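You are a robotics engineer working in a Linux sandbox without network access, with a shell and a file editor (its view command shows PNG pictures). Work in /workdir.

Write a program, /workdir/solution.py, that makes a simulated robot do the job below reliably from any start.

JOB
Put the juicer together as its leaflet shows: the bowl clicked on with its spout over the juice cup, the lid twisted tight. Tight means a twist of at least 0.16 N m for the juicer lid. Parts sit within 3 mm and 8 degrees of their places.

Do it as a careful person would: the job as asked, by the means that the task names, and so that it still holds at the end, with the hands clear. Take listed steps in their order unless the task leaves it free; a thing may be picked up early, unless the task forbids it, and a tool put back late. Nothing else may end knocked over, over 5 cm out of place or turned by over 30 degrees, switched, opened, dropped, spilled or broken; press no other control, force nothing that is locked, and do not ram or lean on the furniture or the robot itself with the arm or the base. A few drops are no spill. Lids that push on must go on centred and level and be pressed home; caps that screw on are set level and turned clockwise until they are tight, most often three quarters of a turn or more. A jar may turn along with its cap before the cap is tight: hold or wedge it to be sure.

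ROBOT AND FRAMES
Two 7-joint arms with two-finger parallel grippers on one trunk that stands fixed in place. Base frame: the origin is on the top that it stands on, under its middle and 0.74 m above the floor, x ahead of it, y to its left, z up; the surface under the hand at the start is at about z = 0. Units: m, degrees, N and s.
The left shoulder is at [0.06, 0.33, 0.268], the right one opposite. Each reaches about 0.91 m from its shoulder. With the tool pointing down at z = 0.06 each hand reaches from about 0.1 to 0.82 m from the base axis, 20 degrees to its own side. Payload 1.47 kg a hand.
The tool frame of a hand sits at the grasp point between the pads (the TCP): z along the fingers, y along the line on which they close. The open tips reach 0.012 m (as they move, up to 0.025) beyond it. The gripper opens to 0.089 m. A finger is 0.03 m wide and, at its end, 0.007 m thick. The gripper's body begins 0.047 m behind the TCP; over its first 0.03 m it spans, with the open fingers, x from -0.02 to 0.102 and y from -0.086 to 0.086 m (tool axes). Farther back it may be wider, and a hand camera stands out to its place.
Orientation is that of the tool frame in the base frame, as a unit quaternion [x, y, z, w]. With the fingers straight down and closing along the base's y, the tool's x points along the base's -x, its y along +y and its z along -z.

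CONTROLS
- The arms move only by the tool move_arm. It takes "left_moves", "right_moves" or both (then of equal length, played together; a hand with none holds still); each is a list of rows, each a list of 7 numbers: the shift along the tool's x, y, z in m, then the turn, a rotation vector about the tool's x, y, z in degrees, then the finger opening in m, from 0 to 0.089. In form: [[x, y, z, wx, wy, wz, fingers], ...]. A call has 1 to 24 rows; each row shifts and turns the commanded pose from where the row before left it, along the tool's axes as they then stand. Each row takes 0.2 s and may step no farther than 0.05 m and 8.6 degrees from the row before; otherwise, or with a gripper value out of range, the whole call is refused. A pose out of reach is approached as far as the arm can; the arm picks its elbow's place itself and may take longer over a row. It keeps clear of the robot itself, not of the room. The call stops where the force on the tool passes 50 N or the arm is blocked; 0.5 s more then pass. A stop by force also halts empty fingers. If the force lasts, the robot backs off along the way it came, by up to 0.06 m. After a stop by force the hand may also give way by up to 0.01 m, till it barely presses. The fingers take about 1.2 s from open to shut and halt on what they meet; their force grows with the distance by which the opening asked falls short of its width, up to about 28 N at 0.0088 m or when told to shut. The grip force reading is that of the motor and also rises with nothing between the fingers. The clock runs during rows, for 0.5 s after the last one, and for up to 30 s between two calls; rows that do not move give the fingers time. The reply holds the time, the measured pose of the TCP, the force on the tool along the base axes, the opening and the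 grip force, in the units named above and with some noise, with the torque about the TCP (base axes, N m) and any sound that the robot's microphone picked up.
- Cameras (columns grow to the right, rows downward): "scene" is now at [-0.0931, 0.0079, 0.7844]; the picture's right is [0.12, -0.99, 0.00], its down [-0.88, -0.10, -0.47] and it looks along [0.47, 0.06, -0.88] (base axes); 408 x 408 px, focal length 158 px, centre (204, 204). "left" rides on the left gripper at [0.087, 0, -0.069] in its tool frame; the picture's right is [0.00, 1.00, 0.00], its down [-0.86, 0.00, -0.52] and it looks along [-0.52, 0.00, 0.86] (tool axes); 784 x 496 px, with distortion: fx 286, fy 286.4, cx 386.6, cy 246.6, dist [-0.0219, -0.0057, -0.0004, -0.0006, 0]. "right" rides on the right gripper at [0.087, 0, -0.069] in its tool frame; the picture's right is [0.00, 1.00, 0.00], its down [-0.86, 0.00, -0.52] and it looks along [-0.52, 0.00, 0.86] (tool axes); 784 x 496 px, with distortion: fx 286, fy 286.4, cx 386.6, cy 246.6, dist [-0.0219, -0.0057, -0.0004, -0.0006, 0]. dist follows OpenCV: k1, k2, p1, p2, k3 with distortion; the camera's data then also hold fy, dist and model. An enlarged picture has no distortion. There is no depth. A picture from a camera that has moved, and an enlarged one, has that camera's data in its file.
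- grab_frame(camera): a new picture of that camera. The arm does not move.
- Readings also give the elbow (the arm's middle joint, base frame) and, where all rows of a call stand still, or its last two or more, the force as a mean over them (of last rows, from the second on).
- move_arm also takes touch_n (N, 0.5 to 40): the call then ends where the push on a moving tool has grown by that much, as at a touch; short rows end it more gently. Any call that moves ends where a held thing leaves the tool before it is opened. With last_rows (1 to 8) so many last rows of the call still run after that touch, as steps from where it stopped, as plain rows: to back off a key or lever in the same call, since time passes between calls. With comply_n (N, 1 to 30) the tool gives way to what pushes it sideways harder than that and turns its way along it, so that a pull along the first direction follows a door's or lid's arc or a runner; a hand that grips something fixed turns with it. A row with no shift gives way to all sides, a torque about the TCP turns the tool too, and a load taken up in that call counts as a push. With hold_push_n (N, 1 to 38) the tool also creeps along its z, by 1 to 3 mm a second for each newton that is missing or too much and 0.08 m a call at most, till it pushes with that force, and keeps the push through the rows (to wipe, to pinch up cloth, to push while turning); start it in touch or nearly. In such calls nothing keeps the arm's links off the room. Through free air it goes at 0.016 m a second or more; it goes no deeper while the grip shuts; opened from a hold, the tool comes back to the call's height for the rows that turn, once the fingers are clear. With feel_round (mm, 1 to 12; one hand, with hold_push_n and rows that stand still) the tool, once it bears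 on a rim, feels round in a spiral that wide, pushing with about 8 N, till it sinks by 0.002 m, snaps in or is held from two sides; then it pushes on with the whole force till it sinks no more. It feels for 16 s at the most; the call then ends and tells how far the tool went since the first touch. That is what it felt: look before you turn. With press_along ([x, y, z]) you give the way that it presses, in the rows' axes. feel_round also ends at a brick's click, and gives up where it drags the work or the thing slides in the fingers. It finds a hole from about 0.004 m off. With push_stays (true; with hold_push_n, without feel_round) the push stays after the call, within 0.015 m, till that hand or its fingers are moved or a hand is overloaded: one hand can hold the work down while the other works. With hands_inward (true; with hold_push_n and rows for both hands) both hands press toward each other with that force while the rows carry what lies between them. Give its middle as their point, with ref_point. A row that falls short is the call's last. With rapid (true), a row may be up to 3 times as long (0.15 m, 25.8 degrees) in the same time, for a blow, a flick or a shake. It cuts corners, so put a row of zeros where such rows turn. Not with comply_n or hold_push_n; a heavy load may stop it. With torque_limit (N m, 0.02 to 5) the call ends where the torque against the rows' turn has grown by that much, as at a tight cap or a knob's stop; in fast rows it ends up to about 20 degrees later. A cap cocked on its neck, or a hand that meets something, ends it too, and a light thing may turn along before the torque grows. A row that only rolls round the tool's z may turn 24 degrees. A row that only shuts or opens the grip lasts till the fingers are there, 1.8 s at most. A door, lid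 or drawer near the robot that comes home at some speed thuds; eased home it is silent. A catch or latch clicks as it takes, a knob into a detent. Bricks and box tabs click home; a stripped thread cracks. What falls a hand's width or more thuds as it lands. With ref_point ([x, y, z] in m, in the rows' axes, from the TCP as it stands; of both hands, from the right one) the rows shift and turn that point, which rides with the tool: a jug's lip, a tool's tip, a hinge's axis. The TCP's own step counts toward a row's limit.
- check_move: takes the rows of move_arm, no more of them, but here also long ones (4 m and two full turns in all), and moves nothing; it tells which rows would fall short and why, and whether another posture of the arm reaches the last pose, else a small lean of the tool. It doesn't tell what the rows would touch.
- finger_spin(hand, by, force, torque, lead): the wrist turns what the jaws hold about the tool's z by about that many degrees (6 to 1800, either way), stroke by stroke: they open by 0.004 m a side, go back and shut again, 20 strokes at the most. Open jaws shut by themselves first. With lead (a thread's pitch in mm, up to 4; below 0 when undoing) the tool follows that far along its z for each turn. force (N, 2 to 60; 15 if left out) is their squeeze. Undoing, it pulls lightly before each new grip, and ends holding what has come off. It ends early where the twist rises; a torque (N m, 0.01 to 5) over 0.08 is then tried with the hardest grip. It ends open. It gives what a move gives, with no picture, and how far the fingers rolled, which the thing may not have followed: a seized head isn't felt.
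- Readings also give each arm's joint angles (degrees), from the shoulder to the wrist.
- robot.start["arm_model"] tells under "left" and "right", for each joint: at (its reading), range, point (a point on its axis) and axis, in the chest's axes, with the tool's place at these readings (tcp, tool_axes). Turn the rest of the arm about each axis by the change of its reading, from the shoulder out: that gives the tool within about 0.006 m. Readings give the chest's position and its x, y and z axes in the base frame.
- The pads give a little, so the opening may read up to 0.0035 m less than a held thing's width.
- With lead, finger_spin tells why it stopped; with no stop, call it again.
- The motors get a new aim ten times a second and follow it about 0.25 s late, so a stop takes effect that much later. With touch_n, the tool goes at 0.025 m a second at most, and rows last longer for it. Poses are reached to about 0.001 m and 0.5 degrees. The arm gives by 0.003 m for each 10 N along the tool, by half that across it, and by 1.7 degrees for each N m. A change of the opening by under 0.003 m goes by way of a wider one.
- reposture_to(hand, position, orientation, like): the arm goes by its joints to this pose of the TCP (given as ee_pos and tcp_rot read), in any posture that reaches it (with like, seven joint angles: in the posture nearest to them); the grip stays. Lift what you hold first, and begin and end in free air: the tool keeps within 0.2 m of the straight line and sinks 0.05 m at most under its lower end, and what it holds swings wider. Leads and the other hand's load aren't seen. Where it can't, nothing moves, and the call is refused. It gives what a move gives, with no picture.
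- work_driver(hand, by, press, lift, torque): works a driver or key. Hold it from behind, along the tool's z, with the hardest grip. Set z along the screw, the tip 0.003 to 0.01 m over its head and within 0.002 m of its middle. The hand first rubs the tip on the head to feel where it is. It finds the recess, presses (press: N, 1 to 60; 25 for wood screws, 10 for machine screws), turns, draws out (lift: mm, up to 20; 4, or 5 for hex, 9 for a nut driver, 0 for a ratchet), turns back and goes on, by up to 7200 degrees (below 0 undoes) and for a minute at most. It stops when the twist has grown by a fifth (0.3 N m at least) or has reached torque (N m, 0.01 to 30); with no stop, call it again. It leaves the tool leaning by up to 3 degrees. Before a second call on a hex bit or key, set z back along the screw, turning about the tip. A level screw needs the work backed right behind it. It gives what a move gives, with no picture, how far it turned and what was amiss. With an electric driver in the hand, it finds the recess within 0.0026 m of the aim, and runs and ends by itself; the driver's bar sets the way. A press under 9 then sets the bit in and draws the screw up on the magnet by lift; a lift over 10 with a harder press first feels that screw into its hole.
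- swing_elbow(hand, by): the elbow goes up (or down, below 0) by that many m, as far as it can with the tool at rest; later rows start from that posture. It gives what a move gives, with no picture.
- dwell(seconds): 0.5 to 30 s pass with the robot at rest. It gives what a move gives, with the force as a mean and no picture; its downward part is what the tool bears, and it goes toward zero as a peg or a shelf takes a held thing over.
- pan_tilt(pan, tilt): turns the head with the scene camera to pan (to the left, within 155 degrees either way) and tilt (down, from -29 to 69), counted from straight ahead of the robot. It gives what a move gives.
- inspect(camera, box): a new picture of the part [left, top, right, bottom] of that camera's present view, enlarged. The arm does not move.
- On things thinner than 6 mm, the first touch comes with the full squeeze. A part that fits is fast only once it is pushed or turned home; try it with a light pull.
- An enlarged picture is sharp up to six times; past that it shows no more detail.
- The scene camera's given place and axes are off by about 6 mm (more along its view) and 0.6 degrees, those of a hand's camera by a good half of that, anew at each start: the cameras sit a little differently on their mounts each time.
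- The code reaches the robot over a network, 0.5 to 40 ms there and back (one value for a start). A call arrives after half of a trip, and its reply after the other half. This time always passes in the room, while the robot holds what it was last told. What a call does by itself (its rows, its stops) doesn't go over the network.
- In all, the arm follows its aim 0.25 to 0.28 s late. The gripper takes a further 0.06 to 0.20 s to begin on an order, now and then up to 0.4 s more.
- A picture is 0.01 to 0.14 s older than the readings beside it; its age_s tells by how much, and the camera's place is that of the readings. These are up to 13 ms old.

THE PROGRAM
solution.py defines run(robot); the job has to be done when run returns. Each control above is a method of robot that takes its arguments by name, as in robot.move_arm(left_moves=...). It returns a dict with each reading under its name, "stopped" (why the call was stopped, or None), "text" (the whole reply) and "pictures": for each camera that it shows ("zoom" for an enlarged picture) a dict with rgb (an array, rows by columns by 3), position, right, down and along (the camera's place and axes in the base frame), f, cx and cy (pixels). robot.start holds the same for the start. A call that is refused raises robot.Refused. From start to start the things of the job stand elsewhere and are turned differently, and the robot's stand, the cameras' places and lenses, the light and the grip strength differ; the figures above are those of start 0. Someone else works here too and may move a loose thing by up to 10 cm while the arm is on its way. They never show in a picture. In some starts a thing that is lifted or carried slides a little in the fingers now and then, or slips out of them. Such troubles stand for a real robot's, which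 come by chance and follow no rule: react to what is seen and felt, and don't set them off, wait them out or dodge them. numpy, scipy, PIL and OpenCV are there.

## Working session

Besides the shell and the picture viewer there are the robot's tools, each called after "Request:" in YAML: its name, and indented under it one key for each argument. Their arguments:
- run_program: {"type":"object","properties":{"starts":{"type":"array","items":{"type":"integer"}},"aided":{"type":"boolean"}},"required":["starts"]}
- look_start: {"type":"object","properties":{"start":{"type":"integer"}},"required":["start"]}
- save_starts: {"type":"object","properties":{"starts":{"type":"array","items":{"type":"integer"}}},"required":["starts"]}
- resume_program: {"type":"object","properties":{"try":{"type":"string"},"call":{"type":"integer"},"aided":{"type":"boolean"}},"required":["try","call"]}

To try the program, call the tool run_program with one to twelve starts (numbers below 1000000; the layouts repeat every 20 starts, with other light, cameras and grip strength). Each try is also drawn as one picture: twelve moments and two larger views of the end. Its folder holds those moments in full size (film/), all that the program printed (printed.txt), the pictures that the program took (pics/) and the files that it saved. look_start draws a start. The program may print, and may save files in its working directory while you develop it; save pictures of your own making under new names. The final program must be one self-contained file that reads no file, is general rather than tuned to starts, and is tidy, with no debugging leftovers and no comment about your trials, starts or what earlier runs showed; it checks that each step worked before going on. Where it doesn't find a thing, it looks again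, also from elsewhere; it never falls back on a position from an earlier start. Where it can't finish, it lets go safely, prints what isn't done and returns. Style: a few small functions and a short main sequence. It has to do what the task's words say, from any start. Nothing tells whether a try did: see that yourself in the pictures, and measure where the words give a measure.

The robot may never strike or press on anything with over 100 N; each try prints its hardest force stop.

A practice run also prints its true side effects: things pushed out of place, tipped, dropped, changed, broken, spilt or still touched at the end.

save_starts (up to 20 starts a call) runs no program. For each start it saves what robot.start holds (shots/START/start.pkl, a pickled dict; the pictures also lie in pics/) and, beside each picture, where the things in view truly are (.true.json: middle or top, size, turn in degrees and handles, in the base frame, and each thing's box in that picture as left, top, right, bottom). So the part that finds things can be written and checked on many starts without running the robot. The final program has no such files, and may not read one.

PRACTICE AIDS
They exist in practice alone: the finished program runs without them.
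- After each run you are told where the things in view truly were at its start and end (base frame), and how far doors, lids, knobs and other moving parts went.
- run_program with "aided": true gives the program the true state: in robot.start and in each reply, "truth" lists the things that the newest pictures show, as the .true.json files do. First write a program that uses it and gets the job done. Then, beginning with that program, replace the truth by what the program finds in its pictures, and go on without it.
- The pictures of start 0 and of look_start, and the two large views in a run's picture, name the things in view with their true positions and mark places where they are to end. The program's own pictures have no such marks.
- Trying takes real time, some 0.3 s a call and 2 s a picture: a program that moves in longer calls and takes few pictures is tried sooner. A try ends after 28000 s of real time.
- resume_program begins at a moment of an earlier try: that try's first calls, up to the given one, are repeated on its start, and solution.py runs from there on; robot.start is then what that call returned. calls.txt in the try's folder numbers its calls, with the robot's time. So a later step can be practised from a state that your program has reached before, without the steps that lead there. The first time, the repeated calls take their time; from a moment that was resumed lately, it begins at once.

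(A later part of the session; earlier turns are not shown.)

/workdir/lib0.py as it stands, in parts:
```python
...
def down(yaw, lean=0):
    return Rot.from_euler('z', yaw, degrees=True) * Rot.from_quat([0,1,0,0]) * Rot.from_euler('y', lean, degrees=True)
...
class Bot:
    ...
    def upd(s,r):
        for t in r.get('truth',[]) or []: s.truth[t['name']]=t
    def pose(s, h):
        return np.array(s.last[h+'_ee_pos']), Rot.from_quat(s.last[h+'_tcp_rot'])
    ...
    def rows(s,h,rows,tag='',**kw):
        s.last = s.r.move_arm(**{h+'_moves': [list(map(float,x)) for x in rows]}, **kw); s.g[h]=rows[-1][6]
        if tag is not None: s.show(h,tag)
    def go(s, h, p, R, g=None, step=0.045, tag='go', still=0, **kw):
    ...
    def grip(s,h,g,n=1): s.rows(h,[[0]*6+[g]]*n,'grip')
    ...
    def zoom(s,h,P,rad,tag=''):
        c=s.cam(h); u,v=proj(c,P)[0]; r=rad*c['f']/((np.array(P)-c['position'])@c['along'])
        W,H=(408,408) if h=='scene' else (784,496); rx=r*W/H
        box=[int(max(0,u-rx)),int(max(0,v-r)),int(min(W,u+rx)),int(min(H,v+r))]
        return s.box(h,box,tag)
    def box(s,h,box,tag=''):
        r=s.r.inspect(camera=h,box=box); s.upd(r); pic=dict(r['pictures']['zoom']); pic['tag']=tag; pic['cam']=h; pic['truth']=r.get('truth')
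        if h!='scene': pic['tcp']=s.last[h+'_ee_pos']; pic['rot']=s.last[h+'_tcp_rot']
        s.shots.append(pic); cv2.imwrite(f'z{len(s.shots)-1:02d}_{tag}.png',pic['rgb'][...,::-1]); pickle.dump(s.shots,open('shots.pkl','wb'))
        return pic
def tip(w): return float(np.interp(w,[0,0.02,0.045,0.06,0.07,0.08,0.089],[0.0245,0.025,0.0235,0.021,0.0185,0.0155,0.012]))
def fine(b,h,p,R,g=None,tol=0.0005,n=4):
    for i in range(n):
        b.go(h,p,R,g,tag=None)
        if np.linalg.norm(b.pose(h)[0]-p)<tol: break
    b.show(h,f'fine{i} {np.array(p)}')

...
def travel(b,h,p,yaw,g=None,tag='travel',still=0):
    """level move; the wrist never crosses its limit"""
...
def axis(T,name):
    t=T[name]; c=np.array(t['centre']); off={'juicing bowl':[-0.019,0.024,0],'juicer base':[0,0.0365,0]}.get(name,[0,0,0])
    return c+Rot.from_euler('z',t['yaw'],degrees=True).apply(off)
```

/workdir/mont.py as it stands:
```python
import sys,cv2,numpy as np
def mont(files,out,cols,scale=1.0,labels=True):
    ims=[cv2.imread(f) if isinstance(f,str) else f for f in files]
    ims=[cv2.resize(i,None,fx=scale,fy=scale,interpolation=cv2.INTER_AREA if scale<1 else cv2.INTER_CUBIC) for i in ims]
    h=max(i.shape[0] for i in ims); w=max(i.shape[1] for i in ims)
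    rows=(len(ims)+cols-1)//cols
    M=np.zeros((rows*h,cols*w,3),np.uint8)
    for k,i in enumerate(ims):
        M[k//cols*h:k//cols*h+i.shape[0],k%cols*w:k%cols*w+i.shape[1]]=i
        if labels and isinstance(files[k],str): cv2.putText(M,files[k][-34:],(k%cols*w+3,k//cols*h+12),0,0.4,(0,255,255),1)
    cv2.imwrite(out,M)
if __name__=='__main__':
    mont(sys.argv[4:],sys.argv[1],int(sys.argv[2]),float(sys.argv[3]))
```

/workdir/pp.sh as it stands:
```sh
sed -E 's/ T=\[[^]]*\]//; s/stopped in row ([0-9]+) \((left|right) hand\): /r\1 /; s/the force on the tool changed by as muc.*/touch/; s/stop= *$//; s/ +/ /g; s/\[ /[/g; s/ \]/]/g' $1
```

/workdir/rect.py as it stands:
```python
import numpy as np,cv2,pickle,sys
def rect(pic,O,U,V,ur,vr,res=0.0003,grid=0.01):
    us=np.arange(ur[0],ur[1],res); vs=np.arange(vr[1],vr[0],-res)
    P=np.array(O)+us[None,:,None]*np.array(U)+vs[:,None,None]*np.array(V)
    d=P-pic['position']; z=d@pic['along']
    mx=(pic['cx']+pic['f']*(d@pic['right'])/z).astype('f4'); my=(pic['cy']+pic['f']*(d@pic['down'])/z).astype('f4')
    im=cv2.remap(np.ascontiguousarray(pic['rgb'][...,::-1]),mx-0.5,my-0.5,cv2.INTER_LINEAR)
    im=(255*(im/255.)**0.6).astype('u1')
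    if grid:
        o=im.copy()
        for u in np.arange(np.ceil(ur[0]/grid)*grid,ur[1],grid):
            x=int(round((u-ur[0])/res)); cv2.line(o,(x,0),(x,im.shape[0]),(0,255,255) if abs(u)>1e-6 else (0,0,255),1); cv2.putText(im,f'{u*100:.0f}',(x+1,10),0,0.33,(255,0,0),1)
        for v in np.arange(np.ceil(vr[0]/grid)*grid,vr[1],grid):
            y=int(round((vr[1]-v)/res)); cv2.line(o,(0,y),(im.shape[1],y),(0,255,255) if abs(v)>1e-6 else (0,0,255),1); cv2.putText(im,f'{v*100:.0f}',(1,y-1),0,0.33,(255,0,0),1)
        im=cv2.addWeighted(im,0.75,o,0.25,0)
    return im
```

View /workdir/v/a.png

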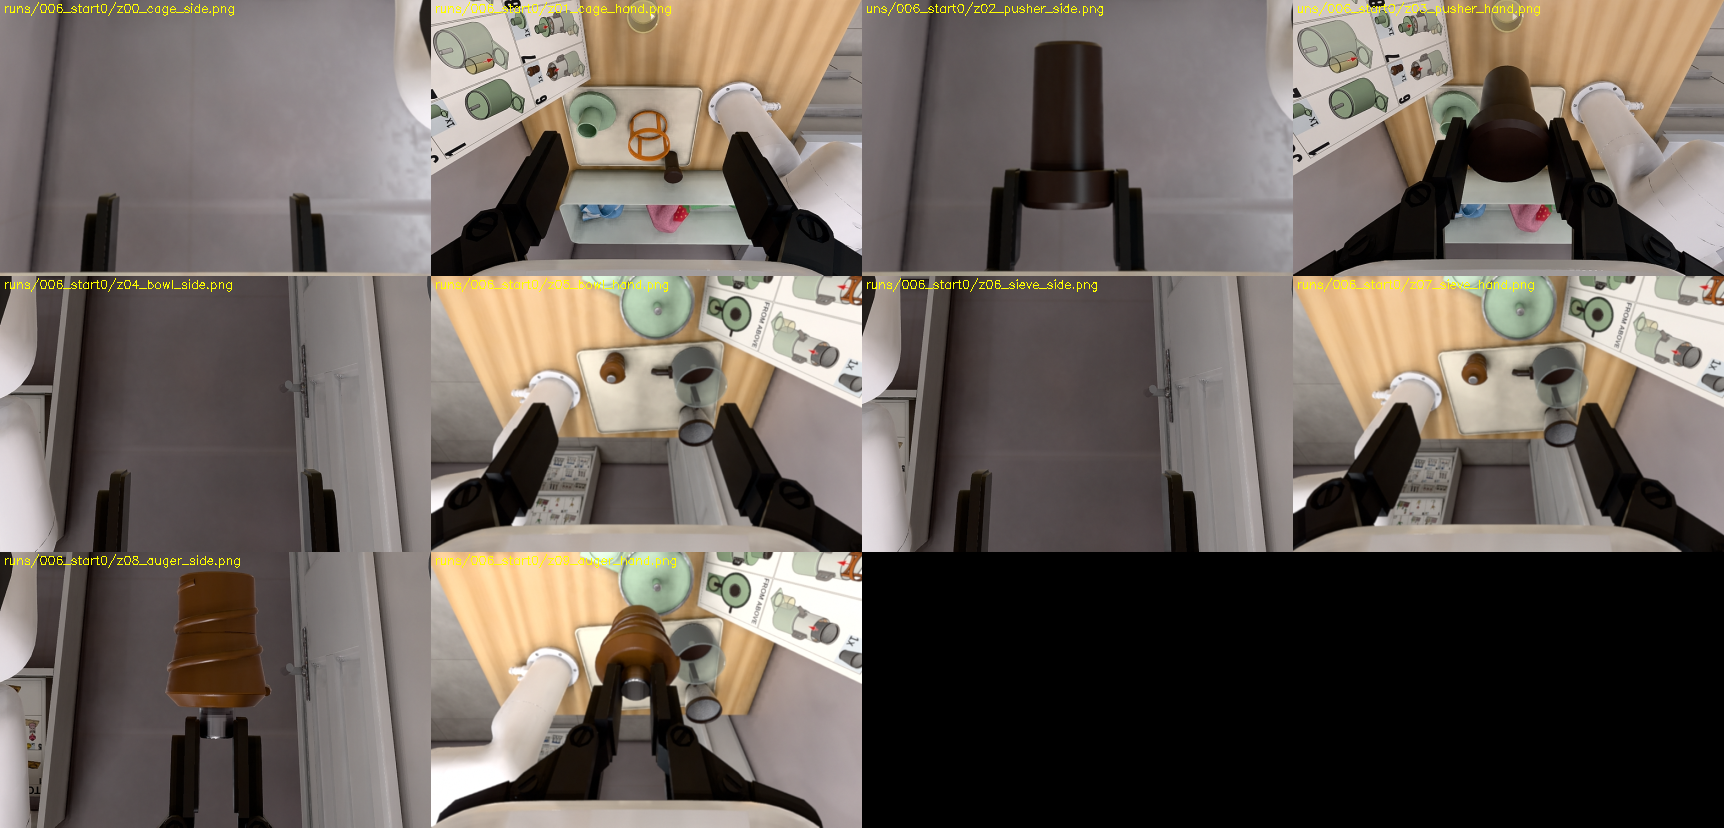

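```bash
cd /workdir; cat > body.py <<'E'
def run(robot):
    b = Bot(robot); T=b.truth
    def test(h,o,name,yaw,g0,g1,w,depth,show,sy,off=0):
        b.box(h,[0,0,784,496],'x'); b.shots.pop(); b.upd(robot.grab_frame(camera='scene'))
        top=T[name]['foot_top_z'][1]; R=down(yaw); c=axis(T,name)+R.apply([0,off,0])
        print('==',name,off,axis(T,name))
        travel(b,h,[c[0],c[1],0.25],yaw,g0,tag=None)
        fine(b,h,[c[0],c[1],top+0.04],R,g0)
        z=top-depth+tip(w)
        b.go(h,[c[0],c[1],z],R,step=0.01,touch_n=8,tag=None)
        b.grip(h,g1,1); 
        p=b.pose(h)[0]
        b.go(h,[c[0],c[1],top+0.03+tip(w)],R,still=3)
        if off==0:
            b.box(h,[200,130,580,490],name.split()[-1]+'_hand')
            print([t for t in b.shots[-1]['truth'] if t['name']==name])
        else:
            b.go(h,[c[0],c[1],0.25],R,tag=None)
            travel(b,h,[*show,0.355],sy,still=3)
            b.zoom(o,b.pose(h)[0]-[0,0,0.05]-down(sy).apply([0,off,0]),0.07,name.split()[-1]+'_side'); b.shots[-1]['held']=b.pose(h)[0]
            print([t for t in b.shots[-1]['truth'] if t['name']==name])
            b.box(h,[50,60,730,490],name.split()[-1]+'_hand')
            travel(b,h,[c[0],c[1],0.3],yaw,tag=None)
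        b.go(h,p+[0,0,0.01],R,tag=None)
        b.go(h,p-[0,0,0.002],R,step=0.003,touch_n=4,tag=None)
        b.grip(h,g0,1)
        b.go(h,[c[0],c[1],0.25],R,tag=None)
    travel(b,'right',[0.28,-0.2,0.33],0,tag=None)
    b.go('right',[0.28,-0.2,0.33],down(90),tag=None)
    b.go('right',[0.28,-0.155,0.3],down(90,-30),still=2,tag=None)
    test('left','right','wiper cage',120,0.03,0.0,0.006,0.008,[0.28,0.12],90,0.046)
    test('left','right','wiper cage',120,0.045,0.089,0.06,0.025,[0.28,0.12],90)
    travel(b,'left',[0.28,0.2,0.33],270,tag=None)
    b.go('left',[0.28,0.2,0.3],down(-90,-30),still=2,tag=None)
    b.go('right',[0.3,-0.2,0.33],down(0),tag=None)
    test('right','left','juicing bowl',-90,0.03,0.0,0.006,0.025,[0.28,-0.08],-90,0.051)
    test('right','left','juicer sieve',-90,0.03,0.0,0.006,0.008,[0.28,-0.08],-90,0.041)
    test('right','left','juicing bowl',-90,0.055,0.089,0.07,0.025,[0.28,-0.08],-90)
    test('right','left','juicer sieve',-90,0.04,0.089,0.055,0.018,[0.28,-0.08],-90)
    pickle.dump(b.shots,open('shots.pkl','wb'))
E
cat lib0.py body.py > solution.py
```

```text
(no output)
```

Request:
run_program:
  starts: [0]
  aided: true

```text
start 0: the program ran to its end; ended at 135 s after 104 calls; force stops 0; side effects: none; picture: runs/007_start0/film.png
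truly, at the start (base frame, m): juicer base middle [0.271, -0.068, 0.066], turned -114.0 degrees; wiper cage middle [0.26, 0.393, 0.042], turned 152.0 degrees; juicer sieve middle [0.412, -0.4, 0.043], turned -85.0 degrees; auger middle [0.219, -0.237, 0.043], turned 93.0 degrees; pusher middle [0.202, 0.509, 0.042], turned 73.0 degrees; juice cup middle [0.282, 0.111, 0.033], turned 53.0 degrees; juicing bowl middle [0.378, -0.281, 0.047], turned -85.0 degrees; juicer lid middle [0.403, 0.35, 0.041], turned -90.0 degrees; juicer leaflet middle [0.496, 0.05, 0.133], turned -90.0 degrees; right juicer tray middle [0.306, -0.333, 0.006], turned -85.0 degrees
truly, at the end (base frame, m): juicer base middle [0.271, -0.068, 0.066], turned -114.0 degrees; wiper cage middle [0.259, 0.395, 0.042], turned 147.0 degrees; juicer sieve middle [0.386, -0.394, 0.043], turned -81.0 degrees; auger middle [0.219, -0.237, 0.043], turned 93.0 degrees; pusher middle [0.202, 0.509, 0.042], turned 73.0 degrees; juice cup middle [0.282, 0.111, 0.033], turned 53.0 degrees; juicing bowl middle [0.378, -0.283, 0.047], turned -84.0 degrees; juicer lid middle [0.403, 0.35, 0.041], turned -90.0 degrees; right juicer tray middle [0.306, -0.333, 0.006], turned -85.0 degrees; juicer leaflet middle [0.496, 0.05, 0.133], turned -90.0 degrees; left juicer tray middle [0.308, 0.415, 0.006], turned -90.0 degrees
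 -0.8] T=[0.0, -0.03, -0.01] w=0.0061 gf=26.9 J=[ 82 -64 -78 134 -63  81 -53] stop= 
travel [ 0.28  -0.08   0.355] -90 t=98.2 right p=[ 0.2788 -0.0787  0.3546] yaw=-90.2 tilt=[ 0.2 -0.2] F=[-0.3, -0.2, 0.2] T=[0.03, -0.04, 0.04] w=0.0061 gf=27.6 J=[ 99 -37 -35 121 -20  90 -20] stop= 
[{'name': 'juicer sieve', 'centre': [0.239, -0.08, 0.299], 'size': [0.087, 0.087, 0.078], 'yaw': -84.0, 'tilt': 1, 'foot_top_z': [0.26, 0.339]}]
grip t=105.5 right p=[ 0.452  -0.3988  0.098 ] yaw=-90.2 tilt=[0.  0.2] F=[-0.9, 0.2, -0.3] T=[0.03, 0.01, -0.04] w=0.0298 gf=0.1 J=[ 83 -67 -83 136 -69  78 -52] stop= 
== juicing bowl 0 [ 0.4003 -0.261   0.047 ]
fine1 [ 0.4003 -0.261   0.129 ] t=110.4 right p=[ 0.4003 -0.2614  0.1292] yaw=-90.2 tilt=[-0.3  0.3] F=[-0.6, 0.6, -0.2] T=[0.0, 0.0, 0.0] w=0.0549 gf=0.0 J=[ 90 -56 -73 145 -57  72 -35] stop= 
grip t=114.3 right p=[ 0.3996 -0.2613  0.0827] yaw=-90.2 tilt=[ 0.1 -0.2] F=[0.2, 0.2, -1.2] T=[-0.01, 0.0, 0.03] w=0.0879 gf=0.1 J=[ 93 -55 -82 148 -64  65 -32] stop= 
go [ 0.4003 -0.261   0.1375] t=115.9 right p=[ 0.3992 -0.2605  0.1375] yaw=-89.7 tilt=[ 0.  -0.2] F=[-0.6, -0.8, -2.3] T=[0.0, -0.07, 0.01] w=0.0879 gf=0.0 J=[ 90 -57 -71 145 -56  73 -35] stop= 
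[{'name': 'juicing bowl', 'centre': [0.377, -0.282, 0.108], 'size': [0.142, 0.152, 0.085], 'yaw': -84.0, 'tilt': 0, 'foot_top_z': [0.064, 0.151]}]
grip t=119.8 right p=[ 0.3999 -0.2619  0.0812] yaw=-90.2 tilt=[0.  0.5] F=[0.9, 0.5, 0.2] T=[0.01, 0.01, -0.01] w=0.0554 gf=0.1 J=[ 93 -55 -82 148 -64  65 -33] stop= 
== juicer sieve 0 [ 0.411 -0.4    0.043]
fine1 [ 0.411 -0.4    0.122] t=124.5 right p=[ 0.4107 -0.4002  0.122 ] yaw=-90.1 tilt=[ 0.1 -0.1] F=[-0.3, -1.1, 0.2] T=[0.0, 0.04, 0.01] w=0.0398 gf=0.1 J=[ 74 -70 -75 143 -66  82 -52] stop= 
grip t=128.1 right p=[ 0.4106 -0.3983  0.0858] yaw=-89.7 tilt=[ 0.1 -0.1] F=[0.0, 0.0, 1.6] T=[0.01, -0.03, -0.03] w=0.0906 gf=0.1 J=[ 76 -70 -81 144 -72  79 -51] stop= 
go [ 0.411  -0.4     0.1338] t=129.6 right p=[ 0.4105 -0.3991  0.1328] yaw=-90.3 tilt=[ 0.2 -0.1] F=[-0.4, 0.2, -0.2] T=[0.02, 0.01, -0.01] w=0.089 gf=0.0 J=[ 74 -69 -73 142 -65  83 -52] stop= 
[{'name': 'juicer sieve', 'centre': [0.413, -0.395, 0.043], 'size': [0.087, 0.087, 0.078], 'yaw': -80.0, 'tilt': 0, 'foot_top_z': [0.004, 0.082]}]
grip t=133.3 right p=[ 0.4113 -0.3996  0.0946] yaw=-89.8 tilt=[-0.1  0.2] F=[1.5, 0.0, 3.5] T=[0.01, -0.08, -0.03] w=0.0396 gf=0.4 J=[ 75 -70 -80 144 -70  79 -51] stop=stopped in row 1 (right hand): the held thing left the tool; the comma
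```

```bash
cd /workdir; bash pp.sh runs/007_start0/printed.txt | cut -c1-170 | grep -v '^fine'; python mont.py v/a.png 3 0.7 $(ls runs/007_start0/z*.png | grep -v _x.png)
```

```text
== wiper cage 0.046 [0.26 0.393 0.042]
grip t=15.9 left p=[0.2202 0.3698 0.0974] yaw=120.1 tilt=[0.3 -0.] F=[0.6, 0.1, 0.1] w=0.0059 gf=27.0 J=[18 -82 -47 181 -47 81 -40] 
go [0.2202 0.37 0.1346] t=17.3 left p=[0.22 0.3706 0.1333] yaw=119.6 tilt=[-0.5 0.1] F=[0.0, 0.0, -0.5] w=0.0059 gf=27.4 J=[23 -83 -39 176 -39 87 -40] 
travel [0.28 0.12 0.355] 90 t=21.0 left p=[0.2806 0.1194 0.3568] yaw=90.3 tilt=[0. -0.3] F=[0.0, -0.2, -0.5] w=0.0059 gf=27.2 J=[59 -34 -11 126 -6 88 -40] 
[{'name': 'wiper cage', 'centre': [0.326, 0.119, 0.301], 'size': [0.096, 0.096, 0.076], 'yaw': 121.0, 'tilt': 0, 'foot_top_z': [0.263, 0.34]}]
grip t=28.8 left p=[0.2205 0.3707 0.0972] yaw=120.0 tilt=[-0.2 -0.] F=[0.2, 0.2, -0.6] w=0.03 gf=0.0 J=[21 -83 -49 181 -49 83 -39] 
== wiper cage 0 [0.26 0.393 0.042]
grip t=44.0 left p=[0.2598 0.3936 0.0759] yaw=120.1 tilt=[-0.3 0.] F=[-0.6, 1.0, 1.7] w=0.0905 gf=0.1 J=[30 -66 -62 174 -60 70 -36] 
go [0.26 0.393 0.131] t=45.5 left p=[0.2596 0.392 0.1299] yaw=120.0 tilt=[-0.2 0.1] F=[-0.3, 0.2, -0.9] w=0.0899 gf=0.0 J=[31 -73 -50 170 -48 80 -37] 
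[{'name': 'wiper cage', 'centre': [0.26, 0.392, 0.096], 'size': [0.096, 0.096, 0.076], 'yaw': 148.0, 'tilt': 0, 'foot_top_z': [0.057, 0.134]}]
grip t=49.7 left p=[0.2588 0.3945 0.0753] yaw=120.0 tilt=[0.1 0.2] F=[1.0, 0.6, -0.3] w=0.0446 gf=0.1 J=[29 -67 -62 174 -60 70 -36] 
== juicing bowl 0.051 [0.4003 -0.26 0.047]
grip t=70.1 right p=[0.4501 -0.2602 0.0883] yaw=-89.8 tilt=[-0.2 -0.1] F=[-0.3, 0.3, -0.3] w=0.0054 gf=26.4 J=[102 -52 -88 138 -61 65 -36] 
go [0.4513 -0.26 0.1436] t=71.7 right p=[0.452 -0.259 0.143] yaw=-90.3 tilt=[0.3 -0.] F=[0.3, 0.5, -1.6] w=0.0054 gf=27.2 J=[98 -53 -78 135 -55 72 -38] 
travel [0.28 -0.08 0.355] -90 t=75.4 right p=[0.2808 -0.0786 0.3543] yaw=-90.2 tilt=[-0.2 0.] F=[0.5, -0.4, -1.0] w=0.0054 gf=27.1 J=[105 -39 -38 121 -23 92 -17] 
[{'name': 'juicing bowl', 'centre': [0.209, -0.1, 0.312], 'size': [0.142, 0.152, 0.085], 'yaw': -85.0, 'tilt': 0, 'foot_top_z': [0.269, 0.355]}]
grip t=83.5 right p=[0.4501 -0.2604 0.0884] yaw=-89.8 tilt=[-0.2 -0.] F=[0.0, 1.3, 0.3] w=0.0301 gf=0.0 J=[102 -54 -87 138 -62 66 -36] 
== juicer sieve 0.041 [0.412 -0.4 0.043]
grip t=92.7 right p=[0.4522 -0.3997 0.0981] yaw=-90.1 tilt=[0.2 0.3] F=[-0.5, -0.2, -0.1] w=0.0061 gf=27.5 J=[83 -65 -84 136 -68 76 -52] 
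go [0.453 -0.4 0.1366] t=94.1 right p=[0.453 -0.3986 0.136] yaw=-90.2 tilt=[-0.2 -0.2] F=[-0.3, -0.3, -0.8] w=0.0061 gf=26.9 J=[82 -64 -78 134 -63 81 -53] 
travel [0.28 -0.08 0.355] -90 t=98.2 right p=[0.2788 -0.0787 0.3546] yaw=-90.2 tilt=[0.2 -0.2] F=[-0.3, -0.2, 0.2] w=0.0061 gf=27.6 J=[99 -37 -35 121 -20 90 -20] 
[{'name': 'juicer sieve', 'centre': [0.239, -0.08, 0.299], 'size': [0.087, 0.087, 0.078], 'yaw': -84.0, 'tilt': 1, 'foot_top_z': [0.26, 0.339]}]
grip t=105.5 right p=[0.452 -0.3988 0.098] yaw=-90.2 tilt=[0. 0.2] F=[-0.9, 0.2, -0.3] w=0.0298 gf=0.1 J=[83 -67 -83 136 -69 78 -52] 
== juicing bowl 0 [0.4003 -0.261 0.047]
grip t=114.3 right p=[0.3996 -0.2613 0.0827] yaw=-90.2 tilt=[0.1 -0.2] F=[0.2, 0.2, -1.2] w=0.0879 gf=0.1 J=[93 -55 -82 148 -64 65 -32] 
go [0.4003 -0.261 0.1375] t=115.9 right p=[0.3992 -0.2605 0.1375] yaw=-89.7 tilt=[0. -0.2] F=[-0.6, -0.8, -2.3] w=0.0879 gf=0.0 J=[90 -57 -71 145 -56 73 -35] 
[{'name': 'juicing bowl', 'centre': [0.377, -0.282, 0.108], 'size': [0.142, 0.152, 0.085], 'yaw': -84.0, 'tilt': 0, 'foot_top_z': [0.064, 0.151]}]
grip t=119.8 right p=[0.3999 -0.2619 0.0812] yaw=-90.2 tilt=[0. 0.5] F=[0.9, 0.5, 0.2] w=0.0554 gf=0.1 J=[93 -55 -82 148 -64 65 -33] 
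== juicer sieve 0 [0.411 -0.4 0.043]
grip t=128.1 right p=[0.4106 -0.3983 0.0858] yaw=-89.7 tilt=[0.1 -0.1] F=[0.0, 0.0, 1.6] w=0.0906 gf=0.1 J=[76 -70 -81 144 -72 79 -51] 
go [0.411 -0.4 0.1338] t=129.6 right p=[0.4105 -0.3991 0.1328] yaw=-90.3 tilt=[0.2 -0.1] F=[-0.4, 0.2, -0.2] w=0.089 gf=0.0 J=[74 -69 -73 142 -65 83 -52] 
[{'name': 'juicer sieve', 'centre': [0.413, -0.395, 0.043], 'size': [0.087, 0.087, 0.078], 'yaw': -80.0, 'tilt': 0, 'foot_top_z': [0.004, 0.082]}]
grip t=133.3 right p=[0.4113 -0.3996 0.0946] yaw=-89.8 tilt=[-0.1 0.2] F=[1.5, 0.0, 3.5] w=0.0396 gf=0.4 J=[75 -70 -80 144 -70 79 -51] stop=r1 the held thing left the too
```

View /workdir/v/a.png

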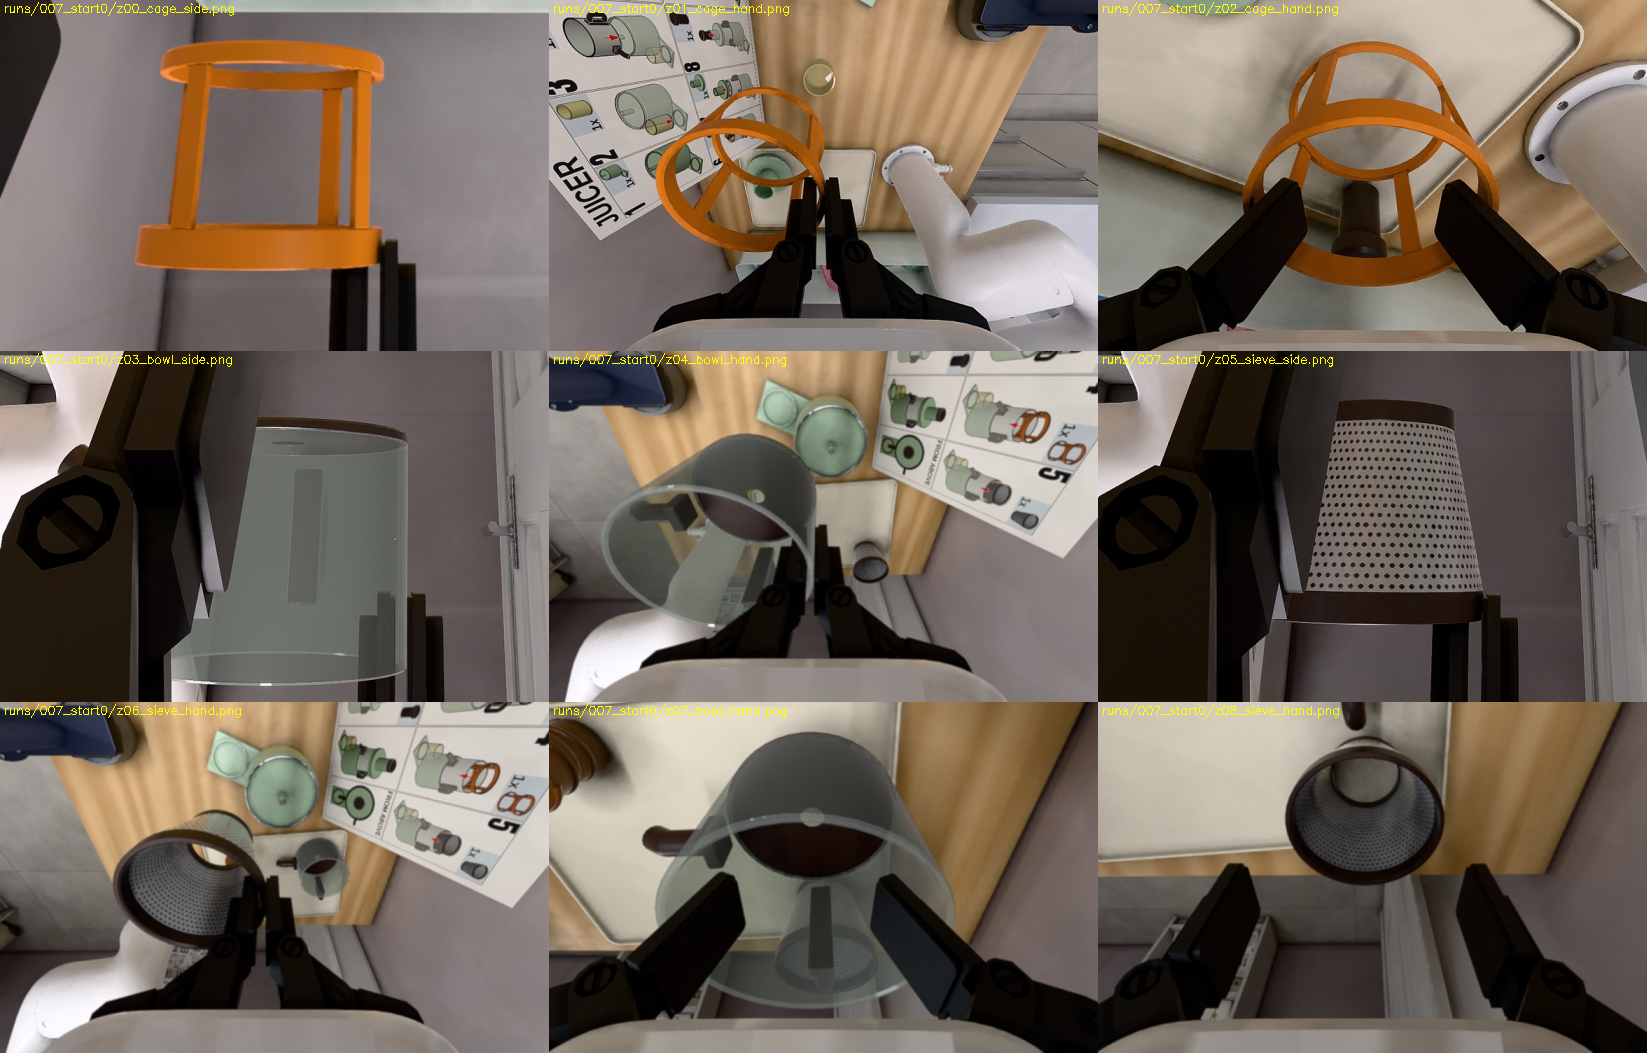

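```bash
cd /workdir; python - <<'E'
from rect import *; from mont import mont
S=pickle.load(open('runs/003_start0/shots.pkl','rb'))
a=np.radians(-114); U=np.array([np.cos(a),np.sin(a),0]); V=np.array([-np.sin(a),np.cos(a),0])
O=np.array([0.271,-0.068,0])+0.0365*V; print(O)
ims=[rect(S[16],O+[0,0,0.105],U,V,(-0.07,0.07),(-0.07,0.07),0.00028),rect(S[16],O+[0,0,0.006],U,V,(-0.07,0.07),(-0.15,-0.01),0.00028),rect(S[17],O+[0,0,0.105],U,V,(-0.07,0.07),(-0.07,0.07),0.00028),rect(S[17],O+[0,0,0.006],U,V,(-0.07,0.07),(-0.15,-0.01),0.00028)]
S6=pickle.load(open('runs/006_start0/shots.pkl','rb'));S5=pickle.load(open('runs/005_start0/shots.pkl','rb'));S7=[p for p in pickle.load(open('runs/007_start0/shots.pkl','rb')) if p['tag'].endswith('side')]
for p in (S5[4],S6[2],S6[8],S7[2]):
    t=[t for t in p['truth'] if p['tag'].split('_')[0] in t['name']][0]
    ims.append(rect(p,[*t['centre'][:2],t['foot_top_z'][0]],[1,0,0],[0,0,1],(-0.07,0.07),(-0.03,0.11),0.00028))
mont(ims,'v/a.png',4)
E
```

```text
[ 0.30434441 -0.08284589  0.        ]
```

View /workdir/v/a.png

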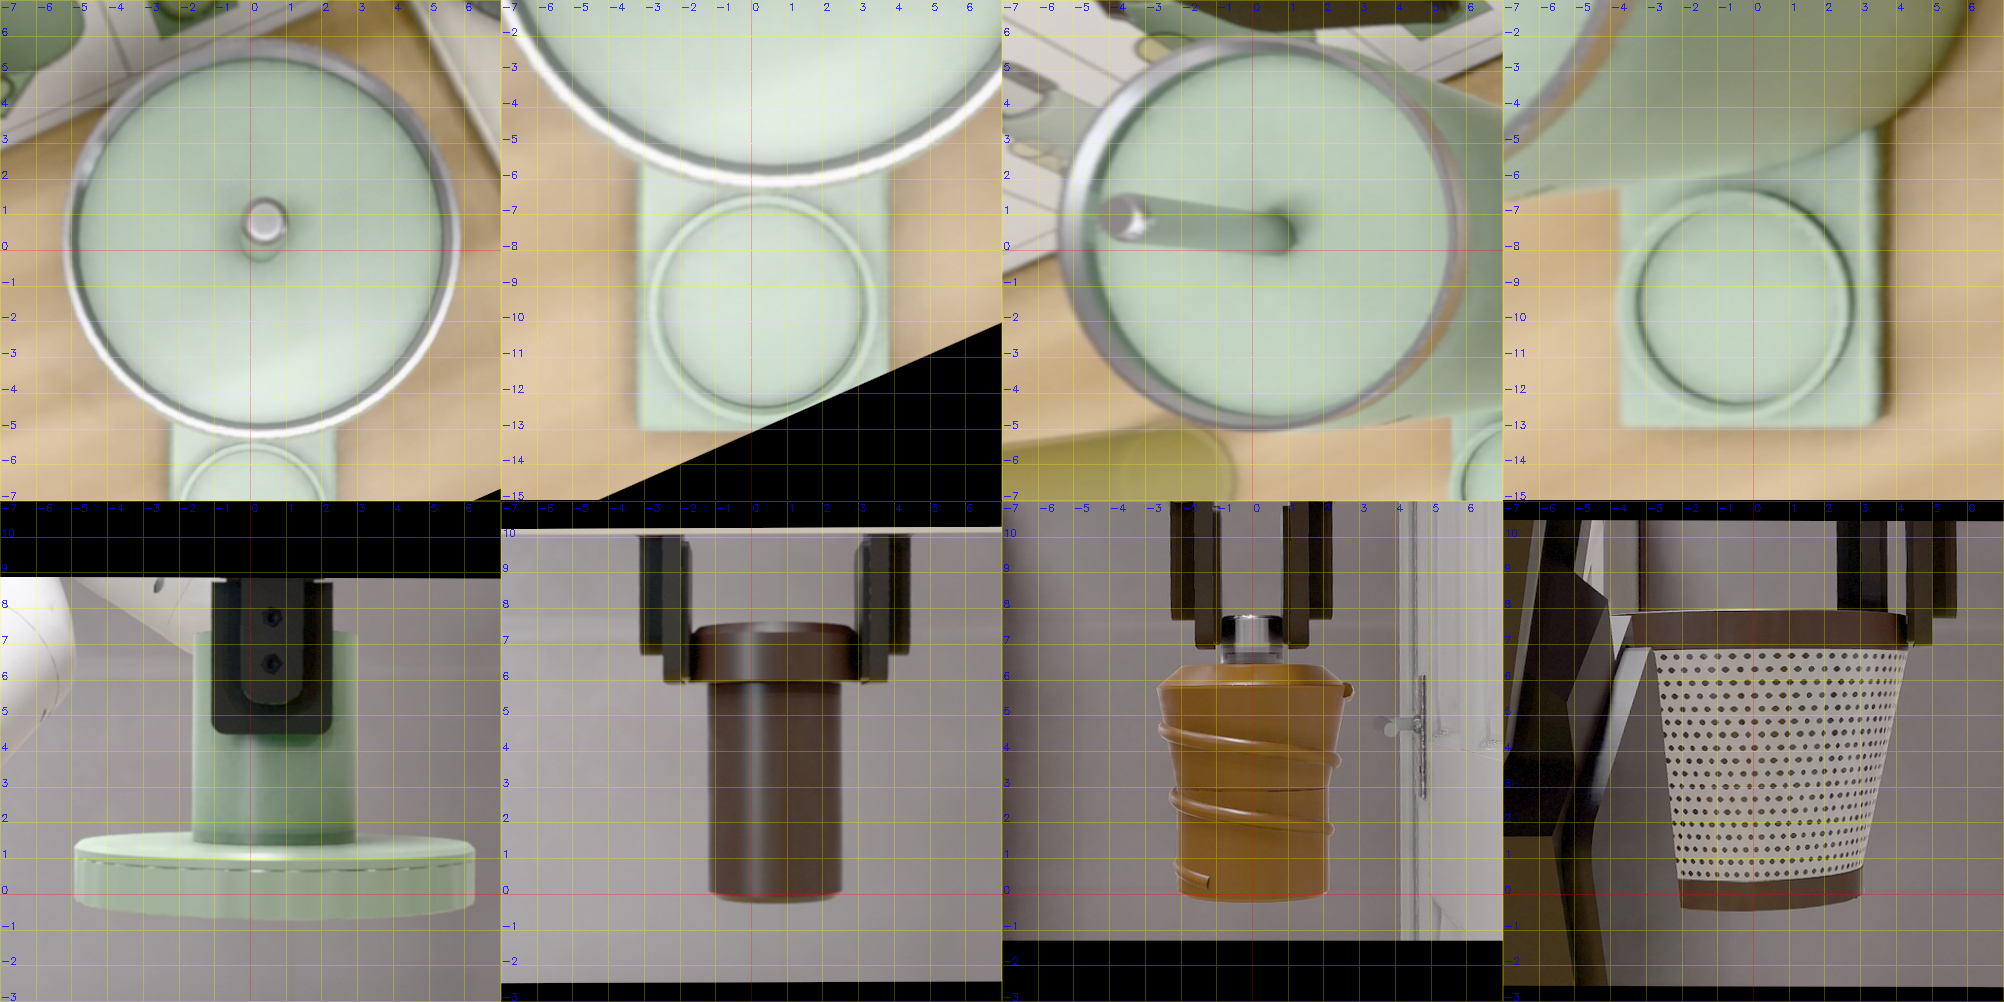

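```bash
cd /workdir; cat >> lib0.py <<'E'
def info(b,name):
    b.upd(b.r.grab_frame(camera='scene')); t=b.truth[name]
    print('   TRUTH',name,axis(b.truth,name)[:2],t['foot_top_z'],'yaw',t['yaw'],'tilt',t['tilt'],{k:v for k,v in t.items() if k not in('name','centre','size','yaw','tilt','box','foot_top_z')})
def pick(b,h,name,yaw,g0,w,depth,off=0,g1=0):
    T=b.truth; top=T[name]['foot_top_z'][1]; R=down(yaw); c=axis(T,name)+R.apply([0,off,0])
    print('==',name)
    travel(b,h,[c[0],c[1],0.28],yaw,g0,tag=None)
    b.go(h,[c[0],c[1],top+0.04],R,g0,tag=None)
    b.go(h,[c[0],c[1],top-depth+tip(w)],R,step=0.01,touch_n=8,tag=None)
    fine(b,h,[c[0],c[1],top-depth+tip(w)],R,g0)
    b.grip(h,g1,1)
    dz=b.pose(h)[0][2]-T[name]['foot_top_z'][0]
    b.go(h,[c[0],c[1],0.33],R,tag=None)
    return dz
def place(b,h,name,xy,yaw,z0,z1,off=0,touch=6):
    R=down(yaw); c=np.r_[xy,0]+R.apply([0,off,0])
    travel(b,h,[c[0],c[1],max(0.33,z0+0.02)],yaw,tag=None)
    fine(b,h,[c[0],c[1],z0],R); info(b,name)
    b.go(h,[c[0],c[1],z1],R,step=0.005,touch_n=touch); info(b,name)
def leave(b,h,g,home=None):
    b.grip(h,g,1); p,R=b.pose(h)
    b.go(h,[p[0],p[1],max(0.33,p[2]+0.06)],R,tag=None)
def park(b,h):
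    s=1 if h=='left' else -1
    travel(b,h,[0.3,0.4*s,0.35],120*s,tag=None)
E
cat > body.py <<'E'
def run(robot):
    b = Bot(robot); T=b.truth
    A=axis(T,'juicer base')[:2]; by=T['juicer base']['yaw']; a=np.radians(by-90); D=np.array([np.cos(a),np.sin(a)])
    park(b,'right')
    dz=pick(b,'left','juice cup',90,0.075,0.053,0.018,g1=0.043)
    place(b,'left','juice cup',A+0.1*D,by-90+180,dz+0.02,dz)
    leave(b,'left',0.07); info(b,'juice cup'); park(b,'left')
    dz=pick(b,'right','juicing bowl',-90,0.03,0.006,0.025,0.051)
    y=-90+by-T['juicing bowl']['yaw']
    place(b,'right','juicing bowl',A,y,dz+0.14,dz+0.09,0.051)
    for f in (8,14,20,26,32):
        b.rows('right',[[0]*7]*5,f'push{f}',hold_push_n=f); info(b,'juicing bowl')
        if 'click' in b.last['text']: break
    leave(b,'right',0.03); info(b,'juicing bowl'); info(b,'juicer base')
    park(b,'right')
E
cat lib0.py body.py > solution.py
```

```text
(no output)
```

Request:
run_program:
  starts: [0]
  aided: true

```text
start 0: the program ran to its end; ended at 64 s after 52 calls; force stops 0; side effects: none; picture: runs/008_start0/film.png
truly, at the start (base frame, m): juicer base middle [0.271, -0.068, 0.066], turned -114.0 degrees; wiper cage middle [0.26, 0.393, 0.042], turned 152.0 degrees; juicer sieve middle [0.412, -0.4, 0.043], turned -85.0 degrees; auger middle [0.219, -0.237, 0.043], turned 93.0 degrees; pusher middle [0.202, 0.509, 0.042], turned 73.0 degrees; juice cup middle [0.282, 0.111, 0.033], turned 53.0 degrees; juicing bowl middle [0.378, -0.281, 0.047], turned -85.0 degrees; juicer lid middle [0.403, 0.35, 0.041], turned -90.0 degrees; juicer leaflet middle [0.496, 0.05, 0.133], turned -90.0 degrees; right juicer tray middle [0.306, -0.333, 0.006], turned -85.0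 degrees
truly, at the end (base frame, m): juicer base middle [0.272, -0.069, 0.066], turned -113.0 degrees; wiper cage middle [0.26, 0.393, 0.042], turned 152.0 degrees; juicer sieve middle [0.412, -0.4, 0.043], turned -85.0 degrees; auger middle [0.219, -0.237, 0.043], turned 93.0 degrees; pusher middle [0.202, 0.509, 0.042], turned 73.0 degrees; juice cup middle [0.214, -0.045, 0.042], turned -60.0 degrees; juicing bowl middle [0.276, -0.092, 0.143], turned -113.0 degrees; juicer lid middle [0.403, 0.35, 0.041], turned -90.0 degrees; left juicer tray middle [0.308, 0.415, 0.006], turned -90.0 degrees; right juicer tray middle [0.306, -0.333, 0.006], turned -85.0 degrees; laundry basket middle [0.203, 0.685, 0.055], turned -90.0 degrees; pink t-shirt middle [0.195, 0.696, 0.034], its own corners (two of the hem, then the upper outer ends) [[0.231, 0.636, 0.006], [0.209, 0.677, 0.005], [0.245, 0.773, 0.009], [0.104, 0.653, 0.005]], the middle of its top edge [0.15, 0.771, 0.013], 24% lying open; blue striped towel middle [0.412, 0.691, 0.029], its own corners [[0.422, 0.744, 0.005], [0.375, 0.61, 0.005], [0.429, 0.654, 0.047], [0.487, 0.791, 0.014]], 21% lying open
aw=-89.8 tilt=[0.2 0. ] F=[0.0, 0.3, -0.5] T=[0.0, 0.01, 0.03] w=0.0302 gf=0.1 J=[ 45   0 -35 143   0  37 -80] stop= 
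grip t=40.4 right p=[ 0.4513 -0.2602  0.0895] yaw=-89.8 tilt=[0.2 0. ] F=[-0.9, 0.4, 0.4] T=[0.04, 0.03, -0.06] w=0.0055 gf=26.7 J=[ 45   0 -35 143   0  37 -80] stop= 
fine3 [ 0.349  -0.1076  0.2255] t=47.1 right p=[ 0.3489 -0.108   0.225 ] yaw=-118.6 tilt=[-0.3  0.2] F=[0.9, 0.7, -2.2] T=[-0.03, -0.09, -0.05] w=0.0055 gf=26.6 J=[ 49 -20 -10 138  -4  63 -21] stop= 
   TRUTH juicing bowl [ 0.3057 -0.0844] [0.139, 0.225] yaw -114.0 tilt 0 {}
go [ 0.349  -0.1076  0.1755] t=49.6 right p=[ 0.3477 -0.1067  0.1858] yaw=-118.7 tilt=[-0.2  0. ] F=[-5.3, 1.2, 0.2] T=[-0.06, -0.02, 0.18] w=0.0055 gf=26.8 J=[ 48 -18 -10 142  -4  56 -21] stop=stopped in row 10 (right hand): the force on the tool changed by as mu {'heard': 'snap'}
    TEXT ['heard: snap']
   TRUTH juicing bowl [ 0.3035 -0.0829] [0.1, 0.185] yaw -113.0 tilt 0 {}
push8 t=51.2 right p=[ 0.3483 -0.1069  0.1855] yaw=-118.7 tilt=[-0.2  0.1] F=[-6.9, -1.9, 5.7] T=[-0.04, 0.1, 0.17] w=0.0055 gf=27.3 J=[ 48 -18 -10 142  -3  56 -21] stop= 
   TRUTH juicing bowl [ 0.3045 -0.0829] [0.1, 0.186] yaw -113.0 tilt 0 {}
push14 t=52.8 right p=[ 0.3492 -0.1072  0.1856] yaw=-118.8 tilt=[-0.3  0.3] F=[-8.2, -4.8, 11.9] T=[-0.09, 0.19, 0.23] w=0.0055 gf=26.4 J=[ 48 -17 -10 142  -3  56 -21] stop= 
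   TRUTH juicing bowl [ 0.3055 -0.0839] [0.1, 0.187] yaw -113.0 tilt 1 {}
push20 t=54.4 right p=[ 0.3503 -0.1073  0.1855] yaw=-118.6 tilt=[-0.1  0.5] F=[-9.6, -8.6, 17.0] T=[-0.07, 0.19, 0.32] w=0.0055 gf=26.4 J=[ 48 -17 -10 142  -3  55 -21] stop= 
   TRUTH juicing bowl [ 0.3065 -0.0839] [0.1, 0.187] yaw -113.0 tilt 1 {}
push26 t=56.0 right p=[ 0.3513 -0.1071  0.1855] yaw=-118.5 tilt=[-0.1  0.8] F=[-9.0, -9.3, 23.8] T=[-0.01, 0.22, 0.37] w=0.0055 gf=26.4 J=[ 48 -18 -11 142  -3  55 -22] stop= 
   TRUTH juicing bowl [ 0.3065 -0.0839] [0.1, 0.188] yaw -113.0 tilt 1 {}
push32 t=57.5 right p=[ 0.352  -0.1061  0.1823] yaw=-118.6 tilt=[0.2 1. ] F=[-8.6, -10.0, 27.8] T=[0.12, 0.2, 0.37] w=0.0055 gf=27.3 J=[ 48 -17 -11 142  -3  54 -22] stop= 
   TRUTH juicing bowl [ 0.3074 -0.0834] [0.1, 0.189] yaw -112.0 tilt 1 {}
grip t=60.0 right p=[ 0.3492 -0.1069  0.182 ] yaw=-118.0 tilt=[-0.   0.9] F=[-0.4, -0.3, 0.7] T=[0.02, -0.02, 0.0] w=0.0301 gf=0.1 J=[ 48 -18 -10 143  -3  54 -22] stop= 
   TRUTH juicing bowl [ 0.3055 -0.0839] [0.1, 0.185] yaw -113.0 tilt 0 {}
   TRUTH juicer base [ 0.3056 -0.0833] [0.0, 0.131] yaw -113.0 tilt 0 {}
```

```bash
cd /workdir; bash pp.sh runs/008_start0/printed.txt | sed -E 's/J=\[[^]]*\]//' | cut -c1-220; tail -1 runs/008_start0/calls.txt
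```

```text
== juice cup
fine1 [0.282 0.111 0.0702] t=11.8 left p=[0.282 0.1114 0.0703] yaw=90.0 tilt=[0.1 -0.2] F=[-0.3, -0.1, -0.5] w=0.0745 gf=0.1  
grip t=13.1 left p=[0.2821 0.1114 0.0705] yaw=90.0 tilt=[0.1 -0.2] F=[0.1, 0.0, 1.6] w=0.0541 gf=28.3  
fine3 [0.213 -0.0422 0.0905] t=22.4 left p=[0.2122 -0.042 0.091] yaw=-24.1 tilt=[-0.3 0.2] F=[-1.4, -0.1, 0.1] w=0.0541 gf=27.8  
 TRUTH juice cup [0.212 -0.042] [0.02, 0.087] yaw -61.0 tilt 0 {}
go [0.213 -0.0422 0.0705] t=23.9 left p=[0.2131 -0.0434 0.0804] yaw=-23.5 tilt=[-0. -0.1] F=[1.0, 0.1, -0.4] w=0.0541 gf=27.4  stop=r5 touch
 TRUTH juice cup [0.212 -0.043] [0.01, 0.076] yaw -61.0 tilt 0 {}
grip t=25.1 left p=[0.2132 -0.0434 0.0804] yaw=-23.5 tilt=[-0. -0.1] F=[-0.6, -0.6, 0.6] w=0.0702 gf=0.1  
 TRUTH juice cup [0.212 -0.043] [0.009, 0.075] yaw -61.0 tilt 0 {}
== juicing bowl
fine3 [0.4513 -0.26 0.0887] t=39.0 right p=[0.4514 -0.2603 0.0897] yaw=-89.8 tilt=[0.2 0.] F=[0.0, 0.3, -0.5] w=0.0302 gf=0.1  
grip t=40.4 right p=[0.4513 -0.2602 0.0895] yaw=-89.8 tilt=[0.2 0.] F=[-0.9, 0.4, 0.4] w=0.0055 gf=26.7  
fine3 [0.349 -0.1076 0.2255] t=47.1 right p=[0.3489 -0.108 0.225] yaw=-118.6 tilt=[-0.3 0.2] F=[0.9, 0.7, -2.2] w=0.0055 gf=26.6  
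 TRUTH juicing bowl [0.3057 -0.0844] [0.139, 0.225] yaw -114.0 tilt 0 {}
go [0.349 -0.1076 0.1755] t=49.6 right p=[0.3477 -0.1067 0.1858] yaw=-118.7 tilt=[-0.2 0.] F=[-5.3, 1.2, 0.2] w=0.0055 gf=26.8  stop=r10 the force on the tool changed by as mu {'heard': 'snap'}
 TEXT ['heard: snap']
 TRUTH juicing bowl [0.3035 -0.0829] [0.1, 0.185] yaw -113.0 tilt 0 {}
push8 t=51.2 right p=[0.3483 -0.1069 0.1855] yaw=-118.7 tilt=[-0.2 0.1] F=[-6.9, -1.9, 5.7] w=0.0055 gf=27.3  
 TRUTH juicing bowl [0.3045 -0.0829] [0.1, 0.186] yaw -113.0 tilt 0 {}
push14 t=52.8 right p=[0.3492 -0.1072 0.1856] yaw=-118.8 tilt=[-0.3 0.3] F=[-8.2, -4.8, 11.9] w=0.0055 gf=26.4  
 TRUTH juicing bowl [0.3055 -0.0839] [0.1, 0.187] yaw -113.0 tilt 1 {}
push20 t=54.4 right p=[0.3503 -0.1073 0.1855] yaw=-118.6 tilt=[-0.1 0.5] F=[-9.6, -8.6, 17.0] w=0.0055 gf=26.4  
 TRUTH juicing bowl [0.3065 -0.0839] [0.1, 0.187] yaw -113.0 tilt 1 {}
push26 t=56.0 right p=[0.3513 -0.1071 0.1855] yaw=-118.5 tilt=[-0.1 0.8] F=[-9.0, -9.3, 23.8] w=0.0055 gf=26.4  
 TRUTH juicing bowl [0.3065 -0.0839] [0.1, 0.188] yaw -113.0 tilt 1 {}
push32 t=57.5 right p=[0.352 -0.1061 0.1823] yaw=-118.6 tilt=[0.2 1.] F=[-8.6, -10.0, 27.8] w=0.0055 gf=27.3  
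 TRUTH juicing bowl [0.3074 -0.0834] [0.1, 0.189] yaw -112.0 tilt 1 {}
grip t=60.0 right p=[0.3492 -0.1069 0.182] yaw=-118.0 tilt=[-0. 0.9] F=[-0.4, -0.3, 0.7] w=0.0301 gf=0.1  
 TRUTH juicing bowl [0.3055 -0.0839] [0.1, 0.185] yaw -113.0 tilt 0 {}
 TRUTH juicer base [0.3056 -0.0833] [0.0, 0.131] yaw -113.0 tilt 0 {}
52 64.2 s move_arm
```

```bash
cd /workdir; cat > body.py <<'E'
def run(robot):
    b = Bot(robot); T=b.truth; info(b,'juicer base')
    A=axis(T,'juicer base')[:2]; by=T['juicer base']['yaw']
    A=(A+axis(T,'juicing bowl')[:2])/2
    dz=pick(b,'left','wiper cage',200,0.03,0.006,0.008,0.046)
    place(b,'left','wiper cage',A,140,dz+0.195,dz+0.10,0.046,4)
    leave(b,'left',0.02); info(b,'wiper cage'); park(b,'left')
    dz=pick(b,'right','juicer sieve',-90,0.03,0.006,0.008,0.041)
    place(b,'right','juicer sieve',A,-90,dz+0.195,dz+0.10,0.041,4)
    leave(b,'right',0.02); info(b,'juicer sieve')
    dz=pick(b,'right','auger',-120,0.04,0.018,0.011)
    place(b,'right','auger',A,-90,dz+0.195,dz+0.10,0,4)
    leave(b,'right',0.03); info(b,'auger')
    travel(b,'right',[A[0],A[1]-0.0865,0.3],-90); b.zoom('right',[*A,0.185],0.065,'stack'); park(b,'right')
    dz=pick(b,'left','juicer lid',120,0.075,0.046,0.035)
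    place(b,'left','juicer lid',A,200,dz+0.2,dz+0.16,0,4)
E
cat lib0.py body.py > solution.py
```

```text
(no output)
```

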